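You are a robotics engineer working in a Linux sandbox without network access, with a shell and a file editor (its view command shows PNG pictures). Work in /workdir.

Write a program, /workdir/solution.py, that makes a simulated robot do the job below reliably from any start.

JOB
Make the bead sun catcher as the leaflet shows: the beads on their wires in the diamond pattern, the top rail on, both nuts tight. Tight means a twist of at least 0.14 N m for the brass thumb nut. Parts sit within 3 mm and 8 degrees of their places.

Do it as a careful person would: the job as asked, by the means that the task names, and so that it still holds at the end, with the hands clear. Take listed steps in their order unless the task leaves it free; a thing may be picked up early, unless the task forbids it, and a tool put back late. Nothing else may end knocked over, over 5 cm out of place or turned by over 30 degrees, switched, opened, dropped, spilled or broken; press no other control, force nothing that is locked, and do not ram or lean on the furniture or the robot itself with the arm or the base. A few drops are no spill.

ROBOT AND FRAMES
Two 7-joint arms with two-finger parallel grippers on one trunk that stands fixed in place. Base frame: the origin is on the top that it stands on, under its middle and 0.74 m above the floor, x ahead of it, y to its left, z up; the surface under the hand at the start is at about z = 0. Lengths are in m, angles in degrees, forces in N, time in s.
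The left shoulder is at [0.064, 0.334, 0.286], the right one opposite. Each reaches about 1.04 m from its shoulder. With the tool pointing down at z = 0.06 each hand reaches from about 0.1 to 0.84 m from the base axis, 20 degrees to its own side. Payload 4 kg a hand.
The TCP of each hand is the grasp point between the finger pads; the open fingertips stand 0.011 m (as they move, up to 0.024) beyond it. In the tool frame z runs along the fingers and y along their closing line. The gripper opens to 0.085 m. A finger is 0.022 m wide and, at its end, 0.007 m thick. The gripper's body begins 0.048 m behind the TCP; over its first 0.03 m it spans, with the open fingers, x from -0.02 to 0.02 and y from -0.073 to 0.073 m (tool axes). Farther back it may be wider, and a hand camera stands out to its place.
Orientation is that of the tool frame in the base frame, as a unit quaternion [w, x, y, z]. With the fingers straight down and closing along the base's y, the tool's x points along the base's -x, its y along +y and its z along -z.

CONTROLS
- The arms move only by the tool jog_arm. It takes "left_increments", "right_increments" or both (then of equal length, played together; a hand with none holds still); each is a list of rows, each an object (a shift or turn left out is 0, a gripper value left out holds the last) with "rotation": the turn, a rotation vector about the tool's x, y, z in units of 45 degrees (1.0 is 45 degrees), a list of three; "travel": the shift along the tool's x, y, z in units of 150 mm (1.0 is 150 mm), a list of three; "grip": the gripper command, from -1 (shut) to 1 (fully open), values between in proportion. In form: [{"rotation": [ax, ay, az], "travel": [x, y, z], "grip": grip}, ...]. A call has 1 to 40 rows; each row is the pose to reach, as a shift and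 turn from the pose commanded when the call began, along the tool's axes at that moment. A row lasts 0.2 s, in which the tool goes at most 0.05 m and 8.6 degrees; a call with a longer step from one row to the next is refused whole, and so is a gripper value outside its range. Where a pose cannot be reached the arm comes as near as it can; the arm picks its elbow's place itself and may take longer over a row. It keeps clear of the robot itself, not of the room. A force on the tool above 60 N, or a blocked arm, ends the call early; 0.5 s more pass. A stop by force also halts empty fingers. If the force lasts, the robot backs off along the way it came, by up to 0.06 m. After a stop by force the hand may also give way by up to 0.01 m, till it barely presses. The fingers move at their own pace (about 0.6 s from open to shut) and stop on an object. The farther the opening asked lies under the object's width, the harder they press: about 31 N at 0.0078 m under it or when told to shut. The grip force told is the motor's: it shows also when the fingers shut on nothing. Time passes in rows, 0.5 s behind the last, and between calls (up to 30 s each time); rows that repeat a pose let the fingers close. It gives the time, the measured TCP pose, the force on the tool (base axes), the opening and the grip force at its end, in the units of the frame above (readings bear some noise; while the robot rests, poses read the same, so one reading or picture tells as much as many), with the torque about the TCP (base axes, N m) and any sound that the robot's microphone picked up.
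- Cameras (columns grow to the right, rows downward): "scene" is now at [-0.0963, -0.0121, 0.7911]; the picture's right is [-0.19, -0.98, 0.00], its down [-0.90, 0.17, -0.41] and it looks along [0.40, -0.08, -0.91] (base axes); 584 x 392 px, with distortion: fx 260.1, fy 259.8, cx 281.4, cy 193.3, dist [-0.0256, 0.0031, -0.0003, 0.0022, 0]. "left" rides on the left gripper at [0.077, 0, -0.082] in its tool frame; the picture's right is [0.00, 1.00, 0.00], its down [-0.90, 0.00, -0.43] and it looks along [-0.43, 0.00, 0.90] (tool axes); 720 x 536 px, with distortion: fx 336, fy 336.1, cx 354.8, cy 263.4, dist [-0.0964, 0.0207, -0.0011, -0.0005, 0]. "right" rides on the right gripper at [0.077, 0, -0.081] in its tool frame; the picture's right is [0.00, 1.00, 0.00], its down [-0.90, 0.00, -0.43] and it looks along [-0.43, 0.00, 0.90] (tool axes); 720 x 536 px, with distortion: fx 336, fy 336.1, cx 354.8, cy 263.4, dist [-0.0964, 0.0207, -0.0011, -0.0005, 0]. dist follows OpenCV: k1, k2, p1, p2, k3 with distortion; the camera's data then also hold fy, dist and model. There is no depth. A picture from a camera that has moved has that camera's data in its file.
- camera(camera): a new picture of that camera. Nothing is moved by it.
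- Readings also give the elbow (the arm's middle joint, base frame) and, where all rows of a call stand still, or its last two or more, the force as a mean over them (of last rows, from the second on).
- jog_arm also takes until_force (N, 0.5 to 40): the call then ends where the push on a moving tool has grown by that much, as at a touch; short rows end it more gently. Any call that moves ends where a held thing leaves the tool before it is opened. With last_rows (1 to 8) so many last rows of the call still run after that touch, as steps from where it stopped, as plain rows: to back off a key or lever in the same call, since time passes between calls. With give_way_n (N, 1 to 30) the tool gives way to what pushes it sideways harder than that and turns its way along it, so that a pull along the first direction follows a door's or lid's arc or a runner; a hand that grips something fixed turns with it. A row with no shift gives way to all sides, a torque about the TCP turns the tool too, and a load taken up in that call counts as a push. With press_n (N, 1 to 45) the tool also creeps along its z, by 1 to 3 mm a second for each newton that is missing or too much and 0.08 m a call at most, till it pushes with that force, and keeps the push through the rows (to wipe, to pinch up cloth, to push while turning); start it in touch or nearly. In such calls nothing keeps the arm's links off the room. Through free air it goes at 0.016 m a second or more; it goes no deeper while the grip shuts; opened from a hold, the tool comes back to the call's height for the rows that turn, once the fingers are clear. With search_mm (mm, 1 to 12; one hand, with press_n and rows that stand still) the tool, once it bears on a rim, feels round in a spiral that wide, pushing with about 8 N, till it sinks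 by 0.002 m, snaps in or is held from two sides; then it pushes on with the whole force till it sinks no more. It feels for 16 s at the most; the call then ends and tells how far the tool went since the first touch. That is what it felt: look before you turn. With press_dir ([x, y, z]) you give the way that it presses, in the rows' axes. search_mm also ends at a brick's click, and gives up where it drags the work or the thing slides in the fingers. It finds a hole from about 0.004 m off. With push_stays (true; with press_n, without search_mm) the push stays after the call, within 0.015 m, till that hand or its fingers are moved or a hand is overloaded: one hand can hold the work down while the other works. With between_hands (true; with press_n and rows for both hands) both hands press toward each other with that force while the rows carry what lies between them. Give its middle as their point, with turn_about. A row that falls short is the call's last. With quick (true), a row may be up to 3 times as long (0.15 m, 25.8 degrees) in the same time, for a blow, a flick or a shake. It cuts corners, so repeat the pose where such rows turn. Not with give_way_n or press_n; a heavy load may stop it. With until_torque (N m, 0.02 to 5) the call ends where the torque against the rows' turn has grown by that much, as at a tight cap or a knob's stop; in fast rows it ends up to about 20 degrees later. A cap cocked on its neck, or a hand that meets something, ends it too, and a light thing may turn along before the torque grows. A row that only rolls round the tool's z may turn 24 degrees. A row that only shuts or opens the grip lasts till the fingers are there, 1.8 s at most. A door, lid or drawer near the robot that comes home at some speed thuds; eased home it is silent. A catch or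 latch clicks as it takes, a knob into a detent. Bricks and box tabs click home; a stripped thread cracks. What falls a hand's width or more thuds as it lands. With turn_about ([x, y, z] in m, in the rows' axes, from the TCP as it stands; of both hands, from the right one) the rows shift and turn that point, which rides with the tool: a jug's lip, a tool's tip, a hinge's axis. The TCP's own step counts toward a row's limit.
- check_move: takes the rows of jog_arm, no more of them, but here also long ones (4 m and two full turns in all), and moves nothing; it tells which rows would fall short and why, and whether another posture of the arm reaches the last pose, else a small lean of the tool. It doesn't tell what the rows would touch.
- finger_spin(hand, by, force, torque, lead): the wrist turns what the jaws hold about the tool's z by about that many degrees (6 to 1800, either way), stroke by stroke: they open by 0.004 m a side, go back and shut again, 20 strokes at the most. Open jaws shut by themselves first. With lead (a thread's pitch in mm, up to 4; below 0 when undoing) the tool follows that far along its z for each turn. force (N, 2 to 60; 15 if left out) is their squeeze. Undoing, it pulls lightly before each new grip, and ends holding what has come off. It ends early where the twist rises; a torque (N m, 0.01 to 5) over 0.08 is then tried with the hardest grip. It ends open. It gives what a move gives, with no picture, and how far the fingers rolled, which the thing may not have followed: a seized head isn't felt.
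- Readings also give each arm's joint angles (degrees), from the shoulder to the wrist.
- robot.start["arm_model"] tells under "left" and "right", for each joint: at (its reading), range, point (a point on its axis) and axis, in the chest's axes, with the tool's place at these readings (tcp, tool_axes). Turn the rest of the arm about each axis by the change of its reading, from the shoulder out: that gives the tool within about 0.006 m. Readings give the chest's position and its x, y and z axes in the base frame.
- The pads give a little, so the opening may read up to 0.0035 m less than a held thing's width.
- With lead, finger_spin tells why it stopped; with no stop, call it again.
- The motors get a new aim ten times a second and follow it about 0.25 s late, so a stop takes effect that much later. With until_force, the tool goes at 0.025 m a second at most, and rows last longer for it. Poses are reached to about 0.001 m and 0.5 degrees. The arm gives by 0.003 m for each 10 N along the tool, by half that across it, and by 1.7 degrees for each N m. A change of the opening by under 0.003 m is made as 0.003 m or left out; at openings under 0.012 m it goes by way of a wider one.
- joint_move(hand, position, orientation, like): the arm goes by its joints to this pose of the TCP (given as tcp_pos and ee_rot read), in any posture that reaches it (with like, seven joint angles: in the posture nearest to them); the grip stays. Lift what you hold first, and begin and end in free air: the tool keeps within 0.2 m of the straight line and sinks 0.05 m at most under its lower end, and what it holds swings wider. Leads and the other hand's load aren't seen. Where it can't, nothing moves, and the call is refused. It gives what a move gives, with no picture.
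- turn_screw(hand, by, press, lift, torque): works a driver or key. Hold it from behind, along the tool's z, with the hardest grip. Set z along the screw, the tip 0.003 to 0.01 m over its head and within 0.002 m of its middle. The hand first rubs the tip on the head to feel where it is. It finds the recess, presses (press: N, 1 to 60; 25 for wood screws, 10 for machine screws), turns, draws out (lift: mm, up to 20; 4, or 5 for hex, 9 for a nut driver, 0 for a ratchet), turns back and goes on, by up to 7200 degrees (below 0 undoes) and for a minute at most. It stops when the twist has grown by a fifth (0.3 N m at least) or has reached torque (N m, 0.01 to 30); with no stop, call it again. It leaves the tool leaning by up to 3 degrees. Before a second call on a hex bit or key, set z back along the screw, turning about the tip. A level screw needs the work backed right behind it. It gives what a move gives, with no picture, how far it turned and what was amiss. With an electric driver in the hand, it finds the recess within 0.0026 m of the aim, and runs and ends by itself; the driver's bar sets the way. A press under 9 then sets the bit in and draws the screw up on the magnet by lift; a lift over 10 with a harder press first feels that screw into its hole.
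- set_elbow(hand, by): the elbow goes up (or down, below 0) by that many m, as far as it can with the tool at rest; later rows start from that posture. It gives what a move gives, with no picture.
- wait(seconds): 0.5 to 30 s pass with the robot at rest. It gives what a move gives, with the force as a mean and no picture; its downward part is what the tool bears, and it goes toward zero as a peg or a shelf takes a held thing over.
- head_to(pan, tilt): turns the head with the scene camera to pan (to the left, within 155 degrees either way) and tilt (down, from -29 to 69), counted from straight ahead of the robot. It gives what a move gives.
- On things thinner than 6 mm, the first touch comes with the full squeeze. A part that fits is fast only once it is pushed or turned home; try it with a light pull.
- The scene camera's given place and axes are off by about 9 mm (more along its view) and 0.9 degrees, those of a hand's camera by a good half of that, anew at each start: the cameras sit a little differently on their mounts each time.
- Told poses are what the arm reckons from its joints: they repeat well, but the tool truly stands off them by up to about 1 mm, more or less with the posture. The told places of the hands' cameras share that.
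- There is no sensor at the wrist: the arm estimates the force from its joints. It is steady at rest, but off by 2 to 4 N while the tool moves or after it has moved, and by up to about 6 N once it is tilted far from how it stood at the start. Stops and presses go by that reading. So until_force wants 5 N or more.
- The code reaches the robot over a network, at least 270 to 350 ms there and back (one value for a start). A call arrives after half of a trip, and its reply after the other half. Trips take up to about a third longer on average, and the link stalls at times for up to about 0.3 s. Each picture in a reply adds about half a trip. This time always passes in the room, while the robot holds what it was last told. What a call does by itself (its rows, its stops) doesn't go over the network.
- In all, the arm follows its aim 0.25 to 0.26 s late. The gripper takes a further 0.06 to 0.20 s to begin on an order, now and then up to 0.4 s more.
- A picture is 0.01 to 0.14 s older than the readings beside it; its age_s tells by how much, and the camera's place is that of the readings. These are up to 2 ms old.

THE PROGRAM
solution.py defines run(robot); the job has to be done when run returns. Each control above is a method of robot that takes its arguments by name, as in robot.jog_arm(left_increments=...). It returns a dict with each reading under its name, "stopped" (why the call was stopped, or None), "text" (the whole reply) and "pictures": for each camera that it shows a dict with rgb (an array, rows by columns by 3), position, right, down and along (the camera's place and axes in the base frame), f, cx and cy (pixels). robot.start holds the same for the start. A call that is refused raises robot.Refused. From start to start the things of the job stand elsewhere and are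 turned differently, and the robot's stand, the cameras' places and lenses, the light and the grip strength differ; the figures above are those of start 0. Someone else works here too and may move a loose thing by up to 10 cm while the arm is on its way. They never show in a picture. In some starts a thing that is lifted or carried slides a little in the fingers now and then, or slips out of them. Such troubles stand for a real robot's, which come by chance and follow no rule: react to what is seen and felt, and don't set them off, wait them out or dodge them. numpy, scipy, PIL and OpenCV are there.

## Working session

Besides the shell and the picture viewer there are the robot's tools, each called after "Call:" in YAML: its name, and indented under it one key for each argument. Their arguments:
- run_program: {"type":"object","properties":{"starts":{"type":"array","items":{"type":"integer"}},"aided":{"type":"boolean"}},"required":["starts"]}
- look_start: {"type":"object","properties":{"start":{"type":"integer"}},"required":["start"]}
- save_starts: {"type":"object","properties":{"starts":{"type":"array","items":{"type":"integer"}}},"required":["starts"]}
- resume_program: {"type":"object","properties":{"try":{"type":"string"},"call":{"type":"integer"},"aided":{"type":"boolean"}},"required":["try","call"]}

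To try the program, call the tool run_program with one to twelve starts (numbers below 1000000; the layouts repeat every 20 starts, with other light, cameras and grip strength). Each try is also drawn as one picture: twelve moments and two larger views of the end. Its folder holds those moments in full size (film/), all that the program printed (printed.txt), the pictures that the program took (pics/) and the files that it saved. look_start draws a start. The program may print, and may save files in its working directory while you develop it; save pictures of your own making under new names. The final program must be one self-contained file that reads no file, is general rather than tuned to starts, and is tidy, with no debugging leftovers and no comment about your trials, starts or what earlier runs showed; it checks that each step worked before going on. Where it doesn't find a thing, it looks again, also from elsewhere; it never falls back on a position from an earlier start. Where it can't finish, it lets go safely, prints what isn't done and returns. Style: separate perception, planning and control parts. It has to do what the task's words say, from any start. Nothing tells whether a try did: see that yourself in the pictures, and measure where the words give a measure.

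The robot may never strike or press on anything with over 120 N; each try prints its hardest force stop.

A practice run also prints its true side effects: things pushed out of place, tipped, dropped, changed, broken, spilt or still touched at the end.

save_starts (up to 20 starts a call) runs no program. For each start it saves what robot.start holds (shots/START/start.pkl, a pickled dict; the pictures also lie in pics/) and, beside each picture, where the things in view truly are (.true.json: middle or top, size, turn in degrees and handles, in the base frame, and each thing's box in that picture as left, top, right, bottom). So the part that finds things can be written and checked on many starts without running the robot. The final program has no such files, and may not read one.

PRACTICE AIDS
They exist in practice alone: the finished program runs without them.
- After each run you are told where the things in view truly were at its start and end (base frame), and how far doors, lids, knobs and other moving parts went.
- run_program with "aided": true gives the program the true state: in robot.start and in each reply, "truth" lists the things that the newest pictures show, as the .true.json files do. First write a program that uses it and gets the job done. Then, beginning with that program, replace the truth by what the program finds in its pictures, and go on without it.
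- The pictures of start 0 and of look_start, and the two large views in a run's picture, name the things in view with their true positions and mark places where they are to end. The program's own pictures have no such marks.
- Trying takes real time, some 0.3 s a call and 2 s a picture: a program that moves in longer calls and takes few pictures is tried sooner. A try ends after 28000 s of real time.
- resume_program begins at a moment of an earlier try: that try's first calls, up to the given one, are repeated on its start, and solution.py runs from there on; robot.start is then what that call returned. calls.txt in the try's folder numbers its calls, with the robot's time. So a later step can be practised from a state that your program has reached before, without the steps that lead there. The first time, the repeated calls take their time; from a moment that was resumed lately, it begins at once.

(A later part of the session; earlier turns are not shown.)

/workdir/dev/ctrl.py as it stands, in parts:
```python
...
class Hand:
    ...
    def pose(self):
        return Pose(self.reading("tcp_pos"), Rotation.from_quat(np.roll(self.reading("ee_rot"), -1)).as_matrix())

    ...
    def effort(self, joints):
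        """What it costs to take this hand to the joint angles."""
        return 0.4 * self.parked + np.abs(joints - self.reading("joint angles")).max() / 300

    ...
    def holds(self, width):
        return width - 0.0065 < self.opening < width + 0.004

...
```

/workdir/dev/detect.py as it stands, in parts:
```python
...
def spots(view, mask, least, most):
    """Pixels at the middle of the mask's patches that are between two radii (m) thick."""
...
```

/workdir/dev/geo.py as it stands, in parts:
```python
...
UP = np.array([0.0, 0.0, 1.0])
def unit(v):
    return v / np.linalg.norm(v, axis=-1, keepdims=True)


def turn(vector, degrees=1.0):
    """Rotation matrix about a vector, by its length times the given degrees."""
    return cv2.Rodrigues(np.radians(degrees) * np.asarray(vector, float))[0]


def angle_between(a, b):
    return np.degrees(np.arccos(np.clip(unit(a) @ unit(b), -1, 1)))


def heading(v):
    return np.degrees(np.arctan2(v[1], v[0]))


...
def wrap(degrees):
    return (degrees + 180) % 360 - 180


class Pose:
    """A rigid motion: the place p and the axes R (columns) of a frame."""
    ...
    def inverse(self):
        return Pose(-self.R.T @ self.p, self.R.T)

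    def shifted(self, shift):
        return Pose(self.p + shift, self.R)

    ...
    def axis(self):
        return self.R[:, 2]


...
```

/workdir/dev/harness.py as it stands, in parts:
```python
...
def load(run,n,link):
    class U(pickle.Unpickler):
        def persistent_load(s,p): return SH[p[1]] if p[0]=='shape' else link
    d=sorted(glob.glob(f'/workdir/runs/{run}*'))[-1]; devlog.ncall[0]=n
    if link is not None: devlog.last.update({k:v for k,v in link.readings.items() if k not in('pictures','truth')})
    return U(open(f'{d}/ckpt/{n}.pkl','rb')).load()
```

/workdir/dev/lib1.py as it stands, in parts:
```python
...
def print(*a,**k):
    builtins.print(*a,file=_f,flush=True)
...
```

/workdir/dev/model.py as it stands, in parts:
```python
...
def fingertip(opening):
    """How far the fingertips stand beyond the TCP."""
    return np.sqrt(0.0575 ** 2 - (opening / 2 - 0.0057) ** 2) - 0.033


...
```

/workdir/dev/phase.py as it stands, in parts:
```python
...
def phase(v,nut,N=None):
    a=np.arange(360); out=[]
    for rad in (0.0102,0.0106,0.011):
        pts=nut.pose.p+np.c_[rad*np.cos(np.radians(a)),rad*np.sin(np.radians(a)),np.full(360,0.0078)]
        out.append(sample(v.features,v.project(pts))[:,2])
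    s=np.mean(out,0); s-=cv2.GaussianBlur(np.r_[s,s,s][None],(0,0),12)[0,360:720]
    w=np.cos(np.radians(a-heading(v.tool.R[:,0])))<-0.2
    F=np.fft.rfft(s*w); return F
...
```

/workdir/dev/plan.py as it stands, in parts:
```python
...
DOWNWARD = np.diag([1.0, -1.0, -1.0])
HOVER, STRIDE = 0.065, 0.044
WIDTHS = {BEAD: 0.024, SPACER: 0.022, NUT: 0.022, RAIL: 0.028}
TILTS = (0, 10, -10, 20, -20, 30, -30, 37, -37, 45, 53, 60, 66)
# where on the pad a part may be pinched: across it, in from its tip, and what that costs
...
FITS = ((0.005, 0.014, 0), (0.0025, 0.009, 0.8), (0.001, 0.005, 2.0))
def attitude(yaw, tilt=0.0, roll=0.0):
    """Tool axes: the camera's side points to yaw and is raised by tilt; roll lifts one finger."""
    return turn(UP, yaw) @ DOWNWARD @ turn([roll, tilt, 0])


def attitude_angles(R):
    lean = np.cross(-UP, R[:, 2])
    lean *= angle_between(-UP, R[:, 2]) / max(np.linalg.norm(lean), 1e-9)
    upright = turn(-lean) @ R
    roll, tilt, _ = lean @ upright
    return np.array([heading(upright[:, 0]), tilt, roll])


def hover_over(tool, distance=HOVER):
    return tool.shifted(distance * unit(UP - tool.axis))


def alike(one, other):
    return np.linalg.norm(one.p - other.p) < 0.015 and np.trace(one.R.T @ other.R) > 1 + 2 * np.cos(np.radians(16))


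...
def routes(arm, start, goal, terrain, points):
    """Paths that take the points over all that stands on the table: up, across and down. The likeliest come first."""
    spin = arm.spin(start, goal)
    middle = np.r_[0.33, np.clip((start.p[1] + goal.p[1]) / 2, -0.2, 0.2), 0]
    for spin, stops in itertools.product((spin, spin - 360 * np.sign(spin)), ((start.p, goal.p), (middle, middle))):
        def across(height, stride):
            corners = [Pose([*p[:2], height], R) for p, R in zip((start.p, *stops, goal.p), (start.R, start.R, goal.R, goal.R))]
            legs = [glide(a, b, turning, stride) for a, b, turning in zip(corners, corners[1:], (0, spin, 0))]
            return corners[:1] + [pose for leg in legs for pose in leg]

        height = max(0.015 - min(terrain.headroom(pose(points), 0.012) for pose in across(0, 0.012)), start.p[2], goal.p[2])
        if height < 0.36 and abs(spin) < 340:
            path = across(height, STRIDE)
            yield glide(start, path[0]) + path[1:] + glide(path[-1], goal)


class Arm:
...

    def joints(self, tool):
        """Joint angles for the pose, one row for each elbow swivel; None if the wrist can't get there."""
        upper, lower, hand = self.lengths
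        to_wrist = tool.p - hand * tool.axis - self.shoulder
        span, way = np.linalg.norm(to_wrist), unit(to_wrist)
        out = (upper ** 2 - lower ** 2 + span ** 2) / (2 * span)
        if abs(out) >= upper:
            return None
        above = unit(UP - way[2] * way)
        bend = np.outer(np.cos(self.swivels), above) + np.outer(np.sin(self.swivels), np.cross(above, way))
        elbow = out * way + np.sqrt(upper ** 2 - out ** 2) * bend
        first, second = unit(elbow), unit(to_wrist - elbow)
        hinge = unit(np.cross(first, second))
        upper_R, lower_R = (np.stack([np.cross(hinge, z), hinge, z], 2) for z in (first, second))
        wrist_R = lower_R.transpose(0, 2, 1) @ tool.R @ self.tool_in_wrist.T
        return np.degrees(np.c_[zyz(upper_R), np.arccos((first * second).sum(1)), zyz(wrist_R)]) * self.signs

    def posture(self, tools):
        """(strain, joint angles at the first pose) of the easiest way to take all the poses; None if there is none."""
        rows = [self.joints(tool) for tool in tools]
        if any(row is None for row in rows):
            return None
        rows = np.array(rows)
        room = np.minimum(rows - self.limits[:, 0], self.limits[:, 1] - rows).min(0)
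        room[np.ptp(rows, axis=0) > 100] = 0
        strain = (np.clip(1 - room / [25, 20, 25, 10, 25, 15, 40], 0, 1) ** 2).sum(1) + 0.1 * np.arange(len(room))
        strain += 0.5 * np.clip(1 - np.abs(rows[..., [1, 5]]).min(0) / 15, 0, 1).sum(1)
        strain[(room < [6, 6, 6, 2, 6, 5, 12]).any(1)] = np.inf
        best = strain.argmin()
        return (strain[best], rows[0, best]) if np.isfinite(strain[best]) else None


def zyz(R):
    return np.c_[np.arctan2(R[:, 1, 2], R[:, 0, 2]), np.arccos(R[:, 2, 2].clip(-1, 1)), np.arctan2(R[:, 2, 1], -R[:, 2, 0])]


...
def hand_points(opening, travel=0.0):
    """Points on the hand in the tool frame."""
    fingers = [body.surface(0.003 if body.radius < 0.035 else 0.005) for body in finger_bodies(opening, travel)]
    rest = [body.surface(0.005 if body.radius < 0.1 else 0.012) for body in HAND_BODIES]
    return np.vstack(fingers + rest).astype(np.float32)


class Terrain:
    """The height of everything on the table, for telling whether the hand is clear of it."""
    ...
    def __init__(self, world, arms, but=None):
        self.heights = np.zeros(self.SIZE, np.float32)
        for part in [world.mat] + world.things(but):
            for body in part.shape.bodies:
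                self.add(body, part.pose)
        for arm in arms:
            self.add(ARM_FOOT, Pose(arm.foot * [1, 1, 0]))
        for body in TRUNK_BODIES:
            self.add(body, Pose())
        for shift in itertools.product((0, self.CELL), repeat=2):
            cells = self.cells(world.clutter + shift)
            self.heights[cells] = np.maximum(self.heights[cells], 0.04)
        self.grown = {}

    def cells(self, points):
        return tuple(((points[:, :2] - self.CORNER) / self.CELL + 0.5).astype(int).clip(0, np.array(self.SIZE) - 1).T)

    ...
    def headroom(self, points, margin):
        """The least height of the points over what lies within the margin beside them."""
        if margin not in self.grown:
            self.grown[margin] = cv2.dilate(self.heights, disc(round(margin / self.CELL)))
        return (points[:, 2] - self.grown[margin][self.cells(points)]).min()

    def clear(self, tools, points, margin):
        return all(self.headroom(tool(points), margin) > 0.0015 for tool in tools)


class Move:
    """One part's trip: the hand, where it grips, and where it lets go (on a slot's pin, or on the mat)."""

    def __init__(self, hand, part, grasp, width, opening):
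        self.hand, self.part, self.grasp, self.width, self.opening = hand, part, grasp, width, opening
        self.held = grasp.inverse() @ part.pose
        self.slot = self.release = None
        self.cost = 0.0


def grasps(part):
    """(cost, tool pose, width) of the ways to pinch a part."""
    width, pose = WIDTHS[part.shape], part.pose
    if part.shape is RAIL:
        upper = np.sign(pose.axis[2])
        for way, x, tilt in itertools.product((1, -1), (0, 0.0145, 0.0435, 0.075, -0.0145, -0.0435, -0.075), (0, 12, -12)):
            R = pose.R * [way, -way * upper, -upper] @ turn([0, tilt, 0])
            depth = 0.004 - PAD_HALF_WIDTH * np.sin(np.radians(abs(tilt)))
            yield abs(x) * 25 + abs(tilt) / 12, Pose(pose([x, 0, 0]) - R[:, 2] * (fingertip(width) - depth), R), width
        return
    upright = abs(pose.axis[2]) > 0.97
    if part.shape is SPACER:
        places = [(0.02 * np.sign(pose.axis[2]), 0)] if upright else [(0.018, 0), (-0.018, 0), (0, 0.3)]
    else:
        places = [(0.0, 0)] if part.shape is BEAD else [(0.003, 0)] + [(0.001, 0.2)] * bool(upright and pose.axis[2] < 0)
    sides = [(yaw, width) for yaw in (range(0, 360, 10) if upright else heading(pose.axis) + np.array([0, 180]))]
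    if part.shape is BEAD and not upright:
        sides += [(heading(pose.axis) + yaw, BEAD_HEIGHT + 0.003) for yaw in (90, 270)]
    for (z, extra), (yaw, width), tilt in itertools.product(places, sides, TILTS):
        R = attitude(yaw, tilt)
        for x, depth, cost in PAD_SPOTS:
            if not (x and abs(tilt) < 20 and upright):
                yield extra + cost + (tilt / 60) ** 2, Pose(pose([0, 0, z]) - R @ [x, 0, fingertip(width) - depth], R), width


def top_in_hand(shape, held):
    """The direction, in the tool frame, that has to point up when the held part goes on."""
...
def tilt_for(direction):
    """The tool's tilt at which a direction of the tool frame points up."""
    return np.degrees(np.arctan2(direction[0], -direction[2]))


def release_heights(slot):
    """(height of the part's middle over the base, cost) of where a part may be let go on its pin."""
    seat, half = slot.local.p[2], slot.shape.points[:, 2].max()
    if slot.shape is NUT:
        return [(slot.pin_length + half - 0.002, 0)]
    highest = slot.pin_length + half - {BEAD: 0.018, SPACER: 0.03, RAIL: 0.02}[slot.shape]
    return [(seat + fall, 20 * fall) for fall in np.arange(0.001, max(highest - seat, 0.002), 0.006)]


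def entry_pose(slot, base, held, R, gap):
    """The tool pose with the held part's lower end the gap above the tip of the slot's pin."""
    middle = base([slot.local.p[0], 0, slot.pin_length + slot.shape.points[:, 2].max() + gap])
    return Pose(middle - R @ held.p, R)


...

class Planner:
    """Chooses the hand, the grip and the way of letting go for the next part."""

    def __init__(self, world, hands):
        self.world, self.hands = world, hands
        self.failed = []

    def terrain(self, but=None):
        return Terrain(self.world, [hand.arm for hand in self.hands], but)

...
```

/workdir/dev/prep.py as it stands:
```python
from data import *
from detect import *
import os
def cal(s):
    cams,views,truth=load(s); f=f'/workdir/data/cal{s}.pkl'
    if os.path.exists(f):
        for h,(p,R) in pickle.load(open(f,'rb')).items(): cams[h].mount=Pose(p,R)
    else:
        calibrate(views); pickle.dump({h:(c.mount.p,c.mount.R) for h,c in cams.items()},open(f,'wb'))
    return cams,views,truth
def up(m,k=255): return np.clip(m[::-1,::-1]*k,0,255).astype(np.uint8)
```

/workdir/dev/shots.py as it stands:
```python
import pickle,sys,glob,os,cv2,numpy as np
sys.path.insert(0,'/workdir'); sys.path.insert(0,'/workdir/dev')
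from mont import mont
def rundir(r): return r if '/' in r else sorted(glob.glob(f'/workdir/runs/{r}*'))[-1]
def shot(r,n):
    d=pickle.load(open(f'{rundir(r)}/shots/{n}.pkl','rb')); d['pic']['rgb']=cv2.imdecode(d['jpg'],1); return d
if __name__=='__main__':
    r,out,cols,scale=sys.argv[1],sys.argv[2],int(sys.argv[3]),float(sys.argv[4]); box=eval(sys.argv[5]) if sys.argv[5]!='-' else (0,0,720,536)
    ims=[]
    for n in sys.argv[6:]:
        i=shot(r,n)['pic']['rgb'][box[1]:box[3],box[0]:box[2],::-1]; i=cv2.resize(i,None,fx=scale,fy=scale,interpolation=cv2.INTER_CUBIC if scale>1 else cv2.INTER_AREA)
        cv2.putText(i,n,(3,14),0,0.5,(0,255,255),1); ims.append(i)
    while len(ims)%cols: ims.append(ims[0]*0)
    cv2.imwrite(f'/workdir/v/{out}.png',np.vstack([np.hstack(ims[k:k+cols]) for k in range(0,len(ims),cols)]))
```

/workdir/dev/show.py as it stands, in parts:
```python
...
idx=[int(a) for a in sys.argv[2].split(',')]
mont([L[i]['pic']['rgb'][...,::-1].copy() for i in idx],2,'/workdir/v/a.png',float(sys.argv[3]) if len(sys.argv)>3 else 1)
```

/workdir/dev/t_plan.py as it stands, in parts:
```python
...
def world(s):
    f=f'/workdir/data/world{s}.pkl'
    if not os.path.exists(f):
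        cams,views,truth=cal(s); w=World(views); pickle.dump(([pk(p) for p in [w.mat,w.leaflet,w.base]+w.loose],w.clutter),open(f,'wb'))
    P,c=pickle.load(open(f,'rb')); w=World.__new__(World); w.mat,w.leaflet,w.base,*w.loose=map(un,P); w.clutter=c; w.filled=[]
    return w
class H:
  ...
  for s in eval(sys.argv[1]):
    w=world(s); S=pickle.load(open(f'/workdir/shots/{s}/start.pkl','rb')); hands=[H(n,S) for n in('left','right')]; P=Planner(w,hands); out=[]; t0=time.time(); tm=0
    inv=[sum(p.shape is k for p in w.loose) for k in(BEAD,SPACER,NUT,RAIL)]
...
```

```bash
cd /workdir; grep -E "spin" runs/014_start14/log.txt | sed 's/the twist at the wrist rose to the torque asked for/ROSE/g' | cut -c1-320; cd dev; python phase.py 014 $(ls ../runs/014_start14/shots | sort -n | sed 's/.pkl//') | cut -d"'" -f4 | tr '\n' ' '
```

```text
780   #3 finger_spin r 0 {'by': 900, 'lead': 1.25, 'torque': 0.03} [0.3527 0.1047 0.1419] J (49 37 -11 85 8 56 0) F (-2 -1 -1) op 0.0328 0 ROSE fingers rolled: 332.0 | strokes: 10 | stopped: ROSE
803   #6 finger_spin r 0 {'by': 360, 'torque': 0.06, 'force': 60} [0.3527 0.1054 0.1403] J (60 37 7 84 -5 58 -65) F (0 -1 1) op 0.0328 0 ROSE fingers rolled: 195.0 | strokes: 3 | stopped: ROSE
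822   #9 finger_spin r 0 {'by': 360, 'torque': 0.1, 'force': 60} [0.3529 0.1045 0.1406] J (39 41 -29 83 22 60 54) F (-1 0 -2) op 0.0325 0 ROSE fingers rolled: 3.0 | strokes: 2 | stopped: ROSE
837   #12 finger_spin r 0 {'by': 360, 'torque': 0.14, 'force': 60} [0.3523 0.1049 0.1401] J (39 41 -28 83 21 60 49) F (0 0 -1) op 0.0325 0 ROSE fingers rolled: 2.0 | strokes: 2 | stopped: ROSE
854   #15 finger_spin r 0 {'by': 360, 'torque': 0.17, 'force': 60} [0.3527 0.1043 0.1406] J (39 41 -27 83 20 60 46) F (-1 -1 -1) op 0.0328 0 ROSE fingers rolled: 16.0 | strokes: 2 | stopped: ROSE
886   #18 finger_spin r 0 {'by': 360, 'torque': 0.2, 'force': 60} [0.3535 0.1052 0.1401] J (63 38 12 84 -9 58 -88) F (0 0 0) op 0.0328 0  fingers rolled: 360.0 | strokes: 3
925   #22 finger_spin r 0 {'by': 360, 'torque': 0.23, 'force': 60} [0.3566 0.1046 0.1420] J (62 38 11 84 -8 58 -88) F (-2 0 0) op 0.0328 0  fingers rolled: 360.0 | strokes: 3
963   #26 finger_spin r 0 {'by': 360, 'torque': 0.26, 'force': 60} [0.3581 0.1016 0.1414] J (62 38 11 84 -8 58 -89) F (-1 0 0) op 0.0328 0  fingers rolled: 360.0 | strokes: 3
18: 2.7 (3.4) 18: 8.0 (2.8) 18: 14.4 (3.2) 18: 10.1 (2.8) 18: 8.5 (3.2) 18: 3.8 (3.8) 18: 18.7 (2.8) 
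```

```bash
cd /workdir
cat > dev/t_top.py <<'EOF'
from t_plan import *
ims=[]
for s in eval(sys.argv[1]):
    w=world(s); S=pickle.load(open(f'/workdir/shots/{s}/start.pkl','rb')); hands=[H(n,S) for n in('left','right')]
    T=Planner(w,hands).terrain(); h=T.heights[100:700,200:1300]
    im=cv2.applyColorMap((np.sqrt(h/0.13).clip(0,1)*255).astype(np.uint8),cv2.COLORMAP_TURBO)[::-1,::-1].copy(); cv2.putText(im,str(s),(5,30),0,1,(255,255,255),2); ims.append(cv2.resize(im,None,fx=0.6,fy=0.6,interpolation=cv2.INTER_AREA))
    r=[p for p in w.loose if p.shape is RAIL][0]; print(s,r.pose.p,heading(r.pose.R[:,0]),r.pose.axis,w.mat.pose.p,heading(w.mat.pose.R[:,0]))
cv2.imwrite('/workdir/v/a.png',np.vstack([np.hstack(ims[k:k+2]) for k in range(0,len(ims),2)]))
EOF
python dev/t_top.py '[0,1,4,2]'; grep -h "gripper_force\|op 0" runs/00[3-8]*/log.txt | grep -o "op 0.0 [0-9.]*" | sort | uniq -c | head
```

```text
0 [ 0.0875 -0.012   0.0058] 89.62008786630044 [0.0213 0.0009 0.9998] [ 0.28  -0.042  0.01 ] 90.0
1 [ 0.1568 -0.1209  0.0055] 84.84788496164539 [ 0.0046 -0.0023  1.    ] [0.33  0.058 0.01 ] 90.0
4 [0.1731 0.0527 0.014 ] 52.536394072812875 [-0.0998 -0.0026  0.995 ] [0.33  0.008 0.01 ] 90.0
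2 [ 0.14   -0.0119  0.0055] 83.53866341145125 [ 0.0031 -0.0022  1.    ] [ 0.33  -0.042  0.01 ] 90.0
      1 op 0.0 18.2
```

View /workdir/v/a.png

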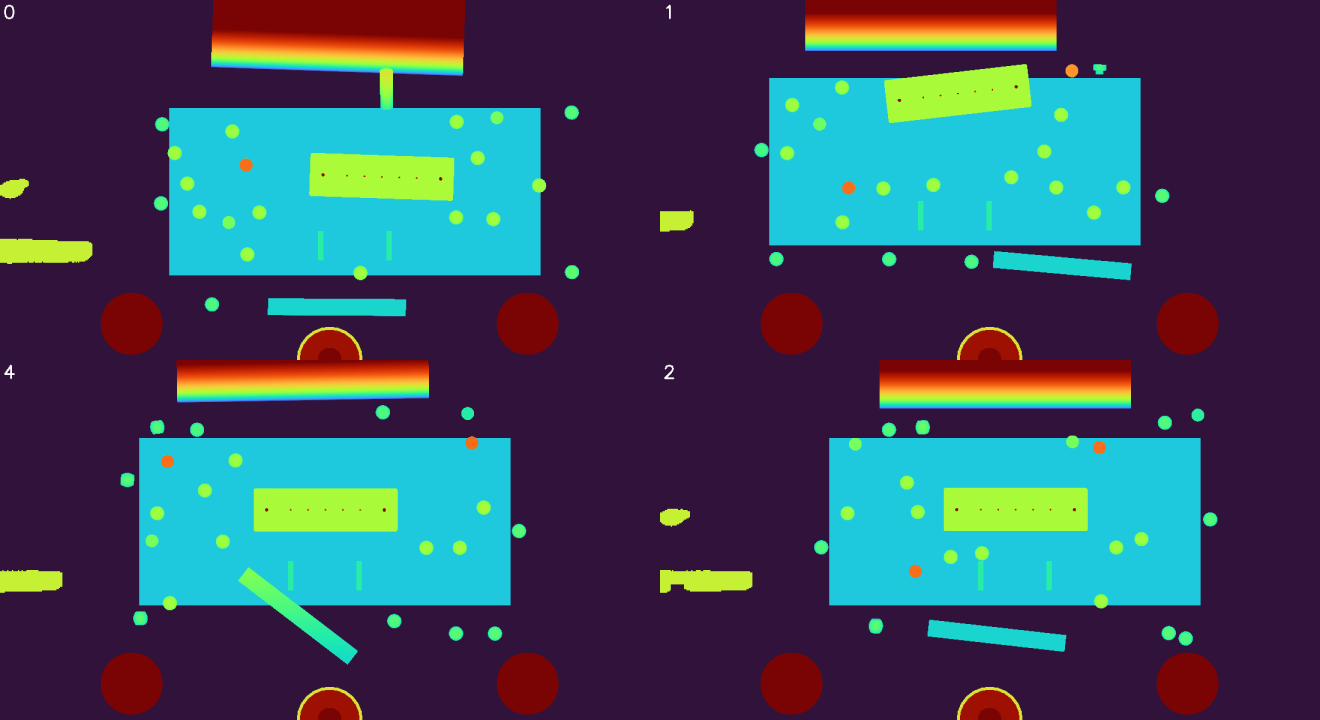

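```bash
cd /workdir; export OMP_NUM_THREADS=1 OPENBLAS_NUM_THREADS=1; python -m cProfile -o /tmp/prof dev/t_plan.py '[1]' | cut -c1-200; python -c "
import pstats; pstats.Stats('/tmp/prof').sort_stats('cumtime').print_stats(28)" | tail -32 | cut -c1-150
```

```text
1 [17, 2, 2, 1] 109s/50 FAIL top rail [([0.157, -0.121, 0.005], (1.0))] | nut(0.48,-0.18,92)r t-20>60MAT c8.8

   ncalls  tottime  percall  cumtime  percall filename:lineno(function)
    520/1    0.006    0.000  109.545  109.545 {built-in method builtins.exec}
        1    0.001    0.001  109.544  109.544 dev/t_plan.py:1(<module>)
       21    0.034    0.002  108.498    5.167 /workdir/dev/plan.py:276(best_move)
       50    0.287    0.006  108.464    2.169 /workdir/dev/plan.py:284(move_for)
      530    0.004    0.000   71.344    0.135 /workdir/dev/plan.py:327(endings)
      324    0.682    0.002   61.912    0.191 /workdir/dev/plan.py:359(on_mat)
    39919    0.182    0.000   51.275    0.001 /workdir/dev/plan.py:270(reach)
    39919    2.692    0.000   50.886    0.001 /workdir/dev/plan.py:114(posture)
   119757    4.551    0.000   46.169    0.000 /workdir/dev/plan.py:97(joints)
    84420    0.136    0.000   38.439    0.000 /workdir/dev/plan.py:178(clear)
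    84458    0.095    0.000   38.276    0.000 {built-in method builtins.all}
   246906    0.246    0.000   38.207    0.000 /workdir/dev/plan.py:179(<genexpr>)
   195858    7.636    0.000   28.937    0.000 /workdir/dev/plan.py:172(headroom)
    21584    0.114    0.000   20.659    0.001 /workdir/dev/plan.py:316(room_for)
   198054   11.119    0.000   19.799    0.000 /workdir/dev/plan.py:160(cells)
   353061    0.651    0.000   13.052    0.000 /workdir/dev/plan.py:110(<genexpr>)
   378760   11.166    0.000   11.284    0.000 /workdir/dev/geo.py:51(__call__)
      530    0.135    0.000    9.429    0.018 /workdir/dev/plan.py:332(on_pin)
   511590    0.310    0.000    8.602    0.000 {method 'clip' of 'numpy.ndarray' objects}
   235374    1.357    0.000    7.572    0.000 /workdir/dev/plan.py:129(zyz)
      927    1.920    0.002    6.204    0.007 /workdir/dev/plan.py:387(free_spots)
   740670    1.622    0.000    6.103    0.000 /workdir/dev/geo.py:18(unit)
```

```bash
cd /workdir; python - <<'EOF'
import re
def sub(p,a,b,n=1):
    s=open(p).read(); assert a in s,(p,a[:60]); open(p,'w').write(s.replace(a,b,n))
G='/workdir/dev/geo.py'; P='/workdir/dev/plan.py'; W='/workdir/dev/world.py'; C='/workdir/dev/ctrl.py'; D='/workdir/dev/detect.py'
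sub(G,'''    return v / np.linalg.norm(v, axis=-1, keepdims=True)
''','''    return v / np.sqrt((v * v).sum(-1, keepdims=True))


def cross(a, b):
    return a[..., [1, 2, 0]] * b[..., [2, 0, 1]] - a[..., [2, 0, 1]] * b[..., [1, 2, 0]]
''')
s=open(P).read()
a=s.index('    def joints(self, tool):'); b=s.index('        room = np.minimum(rows')
s=s[:a]+'''    def joints(self, tools):
        """Joint angles for each pose and each elbow swivel; None if the wrist can't get to all of them."""
        upper, lower, hand = self.lengths
        p, R = np.array([tool.p for tool in tools])[:, None], np.array([tool.R for tool in tools])[:, None]
        to_wrist = p - hand * R[..., 2] - self.shoulder
        span, way = np.linalg.norm(to_wrist, axis=2, keepdims=True), unit(to_wrist)
        out = (upper ** 2 - lower ** 2 + span ** 2) / (2 * span)
        if np.abs(out).max() >= upper:
            return None
        above = unit(UP - way[..., 2:] * way)
        bend = np.cos(self.swivels)[:, None] * above + np.sin(self.swivels)[:, None] * cross(above, way)
        elbow = out * way + np.sqrt(upper ** 2 - out ** 2) * bend
        first, second = unit(elbow), unit(to_wrist - elbow)
        hinge = unit(cross(first, second))
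        upper_R, lower_R = (np.stack([cross(hinge, z), hinge, z], -1) for z in (first, second))
        wrist_R = lower_R.swapaxes(2, 3) @ R @ self.tool_in_wrist.T
        return np.degrees(np.stack([*zyz(upper_R), np.arccos((first * second).sum(2)), *zyz(wrist_R)], -1)) * self.signs

    def posture(self, tools):
        """(strain, joint angles at the first pose) of the easiest way to take all the poses; None if there is none."""
        rows = self.joints(tools)
        if rows is None:
            return None
'''+s[b:]
s=s.replace('''    return np.c_[np.arctan2(R[:, 1, 2], R[:, 0, 2]), np.arccos(R[:, 2, 2].clip(-1, 1)), np.arctan2(R[:, 2, 1], -R[:, 2, 0])]''',
'''    return np.arctan2(R[..., 1, 2], R[..., 0, 2]), np.arccos(R[..., 2, 2].clip(-1, 1)), np.arctan2(R[..., 2, 1], -R[..., 2, 0])''')
s=s.replace('''        return tuple(((points[:, :2] - self.CORNER) / self.CELL + 0.5).astype(int).clip(0, np.array(self.SIZE) - 1).T)''',
'''        return tuple(((points[:, k] - self.CORNER[k]) / self.CELL + 0.5).clip(0, self.SIZE[k] - 1).astype(int) for k in (0, 1))''')
s=s.replace('''        height = max(0.015 - min(terrain.headroom(pose(points), 0.012) for pose in across(0, 0.012)), start.p[2], goal.p[2])
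''','''        swept = np.vstack([pose(points) for pose in across(0, 0.012)])
        height = max(0.012 - terrain.headroom(swept, 0.012), TALLEST - swept[:, 2].min(), start.p[2], goal.p[2])
''')
s=s.replace('HOVER, STRIDE = 0.065, 0.044\n','HOVER, STRIDE = 0.065, 0.044\nTALLEST = MAT_TOP + BASE_HEIGHT + POST_LENGTH + 0.01\n')
a=s.index("        for way, x, tilt in itertools.product((1, -1)"); b=s.index("        return\n    upright =")
s=s[:a]+'''        places = [side * x for x in (0.0145, 0.0435, 0.06, 0.075, 0.09) for side in (1, -1)]
        for way, x, tilt, shallow in itertools.product((1, -1), [0] + places, (0, 12, -12, 24, -24), (0, 0.0015, 0.003)):
            R = pose.R * [way, -way * upper, -upper] @ turn([0, tilt, 0])
            depth = 0.0035 - shallow - PAD_HALF_WIDTH * np.sin(np.radians(abs(tilt)))
            cost = abs(x) * 25 + abs(tilt) / 12 + 300 * shallow
            yield cost, Pose(pose([x, 0, 0]) - R[:, 2] * (fingertip(width) - depth), R), width
'''+s[b:]
a=s.index("class Planner:")
s=s[:a]+'''def least_ending_cost(shape, held):
    """What letting go of a part that is held so costs at the least."""
    top = top_in_hand(shape, held)
    return 1.5 * (tilt_for(top) / 45) ** 2 if fit_for_pin(shape, held) else 5 if abs(top[1]) < 0.3 and top[2] < 0 else 10


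def fit_for_pin(shape, held):
    """Whether a part that is held so can go straight on its pin. A nut has to lie on the hand's axis."""
    top = top_in_hand(shape, held)
    if shape is NUT:
        return angle_between(top, -UP) < 7 and abs(held.p[0]) < 0.0025
    return abs(top[1]) < 0.3 and abs(tilt_for(top)) < 62


class Planner:
    """Chooses the hand, the grip and the way of letting go for the next part."""

    def __init__(self, world, hands):
        self.world, self.hands = world, hands
        self.failed = []

    def terrain(self, but=None):
        return Terrain(self.world, [hand.arm for hand in self.hands], but)

    def reach(self, hand, tool, hover):
        """(cost, joint angles) for coming down to a pose; None if the hand can't."""
        if any(hand is other and alike(pose, tool) for other, pose in self.failed):
            return None
        posture = hand.arm.posture([tool, hover, hover.shifted(0.07 * UP)])
        return posture and (posture[0] + 8 * max(0, -hand.arm.side * tool.p[1] - 0.1), posture[1])

    def best_move(self, parts, slot):
        """The cheapest move that brings one of the parts to the slot, or nearer to being fit for it."""
        best = None
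        for part in sorted(parts, key=lambda part: (-round(abs(part.pose.axis[2])), -round(part.pose.axis[2]) * (part.shape is NUT))):
            best = self.move_for(part, slot, self.hands, best.cost if best else np.inf) or best
        return best

    def move_for(self, part, slot, hands, limit=np.inf, near=None):
        """The cheapest move of the part under the limit, if wanted with a grasp near a given one."""
        terrain, endings, best = self.terrain(but=part), {}, None
        options = [(cost + least_ending_cost(part.shape, grasp.inverse() @ part.pose), cost, grasp, width)
                   for cost, grasp, width in grasps(part) if not near or alike(near, grasp)]
        for least, cost, grasp, width in sorted(options, key=lambda option: option[0]):
            if least + 0.15 >= limit * 0.85:
                break
            postures = [(hand, self.reach(hand, grasp, hover_over(grasp))) for hand in hands]
            postures = [(hand, *posture) for hand, posture in postures if posture and least + posture[0] < limit]
            room = postures and self.room_for(terrain, grasp, width)
            for hand, strain, joints in postures if room else ():
                move = Move(hand, part, grasp, width, room[0])
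                move.cost = cost + room[1] + strain + hand.effort(joints)
                if move.cost + least - cost >= limit:
                    continue
                key = hand.name, tuple(np.round(np.r_[move.held.p, top_in_hand(part.shape, move.held) / 20], 3))
                if key not in endings:
                    endings[key] = self.endings(move, slot, terrain)
                for end_cost, end_joints, release, goal in endings[key]:
                    total = move.cost + end_cost + abs(end_joints[6] - joints[6]) / 250
                    if total < limit:
                        limit, best = total, (move, release, goal)
        if not best:
            return None
        move, move.release, move.slot = best
        move.cost = limit
        return move

    @staticmethod
    def room_for(terrain, grasp, width):
        """(opening, cost) of the roomiest way to bring the fingers to a grasp; None if there is none."""
        path = [hover_over(grasp, distance) for distance in (0, 0.01, 0.025, 0.045, HOVER)]
        found = None
        for margin, wider, cost in reversed(FITS):
            if not terrain.clear(path, hand_points(width + wider, wider), margin):
                break
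            found = width + wider, cost
        return found

    def choose_ending(self, move, slot):
        """Plan anew how to let go of the part that the hand holds; False if there is no way."""
        options = self.endings(move, slot, self.terrain())
        if options:
            _, _, move.release, move.slot = min(options, key=lambda option: option[0] + move.hand.effort(option[1]))
        return bool(options)

    def endings(self, move, slot, terrain):
        """(cost, joint angles, tool pose, slot or None) of the ways to let go of the part that the move holds."""
        options = self.on_pin(move, slot, terrain) if slot and fit_for_pin(slot.shape, move.held) else []
        return options or self.on_mat(move, terrain)

    def on_pin(self, move, slot, terrain):
        tilt, base, options = tilt_for(top_in_hand(slot.shape, move.held)), self.world.base.pose, []
        for yaw in (0, 180) if slot.shape is RAIL else range(0, 360, 15):
            R = attitude(heading(base.R[:, 0]) + yaw, tilt)
            lowest = self.lowest_release(move, slot, R, terrain)
            posture = lowest and self.reach(move.hand, lowest[0], entry_pose(slot, base, move.held, R, PIN_HOVER))
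            if posture:
                options.append((lowest[1] + posture[0] + 1.5 * (tilt / 45) ** 2, posture[1], lowest[0], slot))
        return options

    def lowest_release(self, move, slot, R, terrain):
        """(tool pose, cost) of the lowest place on the pin to which a hand with the axes R can bring its part."""
        half, seat = slot.shape.points[:, 2].max(), slot.local.p[2]
        highest = slot.pin_length + half - THREADED_DEPTH[slot.shape]
        lowest = highest if slot.shape is NUT else min(seat + 0.001, highest)
        top = Pose(self.world.base.pose([slot.local.p[0], 0, highest]) - R @ move.held.p, R)
        room = terrain.headroom(top(hand_points(move.width + LET_GO, LET_GO)), 0.003) - 0.0015
        sink = min(room, highest - lowest)
        return (top.shifted(-sink * UP), 20 * (highest - sink - lowest)) if room >= 0 else None

    def on_mat(self, move, terrain):
        """Ways to put the part on a free spot of the mat: upright if that can be done, else lying."""
        shape, held = move.part.shape, move.held
        top = top_in_hand(shape, held)
        slack = (0,) if shape in (SPACER, RAIL) else (0, 12, -12)
        ways = [(tilt_for(top) + off, 5 + abs(off) / 10) for off in slack]
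        if shape is not RAIL:
            ways += [(wrap(tilt_for(top) + quarter + off), 10 + abs(off) / 10) for off in slack for quarter in (90, -90)]
        if abs(top[1]) >= 0.3:
            ways = [(0, 10)]
        points, options = hand_points(move.width + 0.012, 0.012), []
        for tilt, cost in ways:
            R = attitude(0, tilt)
            under = -((held(shape.points) @ R.T)[:, 2]).min()
            drop = max(0.0005, 0.002 - under - (points @ R.T)[:, 2].min())
            if drop > 0.005:
                continue
            for spot, yaw in itertools.product(terrain.free_spots(move.hand.arm), range(0, 360, 30)):
                R = attitude(yaw, tilt)
                release = Pose(np.r_[(spot - R @ held.p)[:2], spot[2] + under + drop], R)
                roomy = terrain.headroom(release(held(shape.skin)), 0.012) > 0 and terrain.clear([release], points, 0.005)
                posture = roomy and self.reach(move.hand, release, release.shifted(HOVER * UP))
                if posture:
                    options.append((cost + 300 * drop + posture[0], posture[1], release, None))
            if options:
                break
        return options

    def viewpoint(self, hand, point, R):
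        """A tool pose with the axes R from which the hand's camera sees the point, clear of everything."""
        tool = Pose(point - 0.11 * R[:, 2], R)
        return tool.shifted(max(0, 0.012 - self.terrain().headroom(tool(hand_points(round(hand.opening, 3))), 0.012)) * UP)
'''
a=s.index("def release_heights(slot):"); b=s.index("def entry_pose(")
s=s[:a]+s[b:]
s=s.replace('''TILTS = (''','''# how far a part has to be down its pin before it is let go
THREADED_DEPTH = {BEAD: 0.018, SPACER: 0.03, RAIL: 0.02, NUT: 0.006}
PIN_HOVER, LET_GO = 0.015, 0.008
TILTS = (''')
s=s.replace('''        self.grown = {}

''','''        self.grown, self.spots = {}, {}

''')
s=s.replace('''        return all(self.headroom(tool(points), margin) > 0.0015 for tool in tools)
''','''        return all(self.headroom(tool(points), margin) > 0.0015 for tool in tools)

    def free_spots(self, arm):
        """Up to four places on the mat, within the arm's easy reach, with the most room around them."""
        if arm not in self.spots:
            flat = np.abs(self.heights - MAT_TOP) < 0.001
            room = cv2.distanceTransform(flat.astype(np.uint8), cv2.DIST_L2, 5)[::5, ::5] * self.CELL
            xy = np.stack(np.indices(room.shape), -1) * 5 * self.CELL + self.CORNER
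            room *= (np.linalg.norm(xy - arm.shoulder[:2], axis=2) > 0.26) & (arm.side * xy[..., 1] > -0.15)
            self.spots[arm] = []
            while len(self.spots[arm]) < 4 and room.max() > 0.028:
                spot = xy[np.unravel_index(room.argmax(), room.shape)]
                self.spots[arm].append(np.r_[spot, MAT_TOP])
                room[np.linalg.norm(xy - spot, axis=2) < 0.06] = 0
        return self.spots[arm]
''')
open(P,'w').write(s)
EOF
export OMP_NUM_THREADS=1 OPENBLAS_NUM_THREADS=1; timeout 560 python dev/t_plan.py 'range(0,10)' > /tmp/a 2>&1 & timeout 560 python dev/t_plan.py 'range(10,20)' > /tmp/b 2>&1; wait; cat /tmp/a /tmp/b
```

```text
0 [17, 2, 2, 1] 12s/1 spacer(0.45,-0.09,65)l t10>-55 c4.5 | rail(0.09,-0.01,1)l t0>0 c2.5
1 [17, 2, 2, 1] 11s/1 nut(0.48,-0.18,92)r t-20>60MAT c8.8
2 [16, 2, 3, 1] 11s/1 FAIL yellow bead of row 2, wire 3 [] | red(0.16,0.19,76)l t-30>46 c2.9 | red(0.49,0.11,85)r t53>-42 c3.4 | white(0.14,-0.30,0)l t-20>-20 c2.3
3 [17, 2, 2, 1] 14s/3 red(0.16,0.16,93)l t45>-42 c3.4 | nut(0.41,0.36,180)l t45>-33MAT c14.4 | nut(0.25,0.16,102)l t-37>65MAT c7.0
4 [17, 2, 2, 1] 9s/2 white(0.40,0.34,89)l t60>-29 c2.8 | white(0.49,0.29,90)l t30>-60 c4.9 | blue(0.17,0.32,91)l t45>-46 c3.5
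5 [17, 2, 2, 1] 9s/1 yellow(0.50,-0.07,89)l t0>1MAT c10.2 | yellow(0.28,-0.09,90)l t-37>53 c4.0 | red(0.41,0.24,88)l t60>-28 c2.8 | red(0.19,0.24,90)l t45>-45 c3.5 | spacer(0.50,0.11,63)r t60>-57 c4.7
6 [17, 2, 2, 1] 9s/1 white(0.14,-0.29,0)l t-20>-20 c2.3 | white(0.17,0.20,88)r t37>-55 c5.9 | white(0.48,-0.26,76)l t53>-51 c5.7 | FAIL top rail [([0.17, -0.021, 0.005], (1.0))] | nut(0.45,0.33,62)l t20>-42MAT c6.3
7 [17, 2, 2, 1] 9s/1 red(0.29,-0.33,92)r t60>-28 c2.7 | spacer(0.30,0.37,91)l t45>-46 c3.4 | nut(0.22,0.33,0)r t0>-0 c3.9
8 [17, 2, 2, 1] 10s/1 white(0.31,-0.32,92)r t60>-28 c2.7 | nut(0.48,-0.23,90)r t-20>58MAT c7.9
9 [17, 2, 2, 1] 9s/1 red(0.44,-0.42,89)r t60>-31 c2.8 | white(0.41,0.24,89)l t53>-36 c2.8 | spacer(0.51,0.16,90)r t45>-45 c3.6 | rail(0.16,-0.14,0)l t0>0 c2.9
10 [17, 2, 2, 1] 9s/1 white(0.45,-0.22,105)r t45>-30 c2.5 | nut(0.27,0.29,0)r t0>0 c2.3
11 [16, 2, 2, 1] 8s/1 FAIL red bead of row 3, wire 3 []
12 [17, 2, 2, 1] 9s/1 spacer(0.50,0.01,98)l t37>-61 c4.8
13 [17, 2, 2, 1] 9s/1 red(0.18,0.32,80)l t45>-35 c3.7 | spacer(0.50,-0.18,51)r t0>-51 c3.0
14 [17, 2, 2, 1] 9s/1 white(0.21,0.33,103)l t66>-37 c6.3
15 [17, 2, 2, 1] 9s/1 red(0.36,-0.23,76)r t45>-31 c2.6 | blue(0.51,0.31,88)l t-10>0MAT c12.2 | blue(0.39,0.30,88)l t-37>51 c3.4 | spacer(0.27,0.48,90)l t45>-45 c3.7 | nut(0.49,0.33,92)l t10>8MAT c10.8 | nut(0.39,0.30,90)l t-30>60MAT c7.2
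16 [17, 2, 2, 1] 8s/1 blue(0.16,0.31,77)l t60>-17 c2.4 | spacer(0.17,0.41,89)l t53>-36 c3.1
17 [17, 2, 2, 1] 8s/1 blue(0.46,0.24,101)l t60>-41 c3.5 | spacer(0.51,-0.21,56)r t0>-56 c3.2
18 [17, 2, 2, 1] 9s/1 
19 [17, 2, 2, 1] 10s/1 nut(0.29,0.43,0)l t-30>-30MAT c6.5
```

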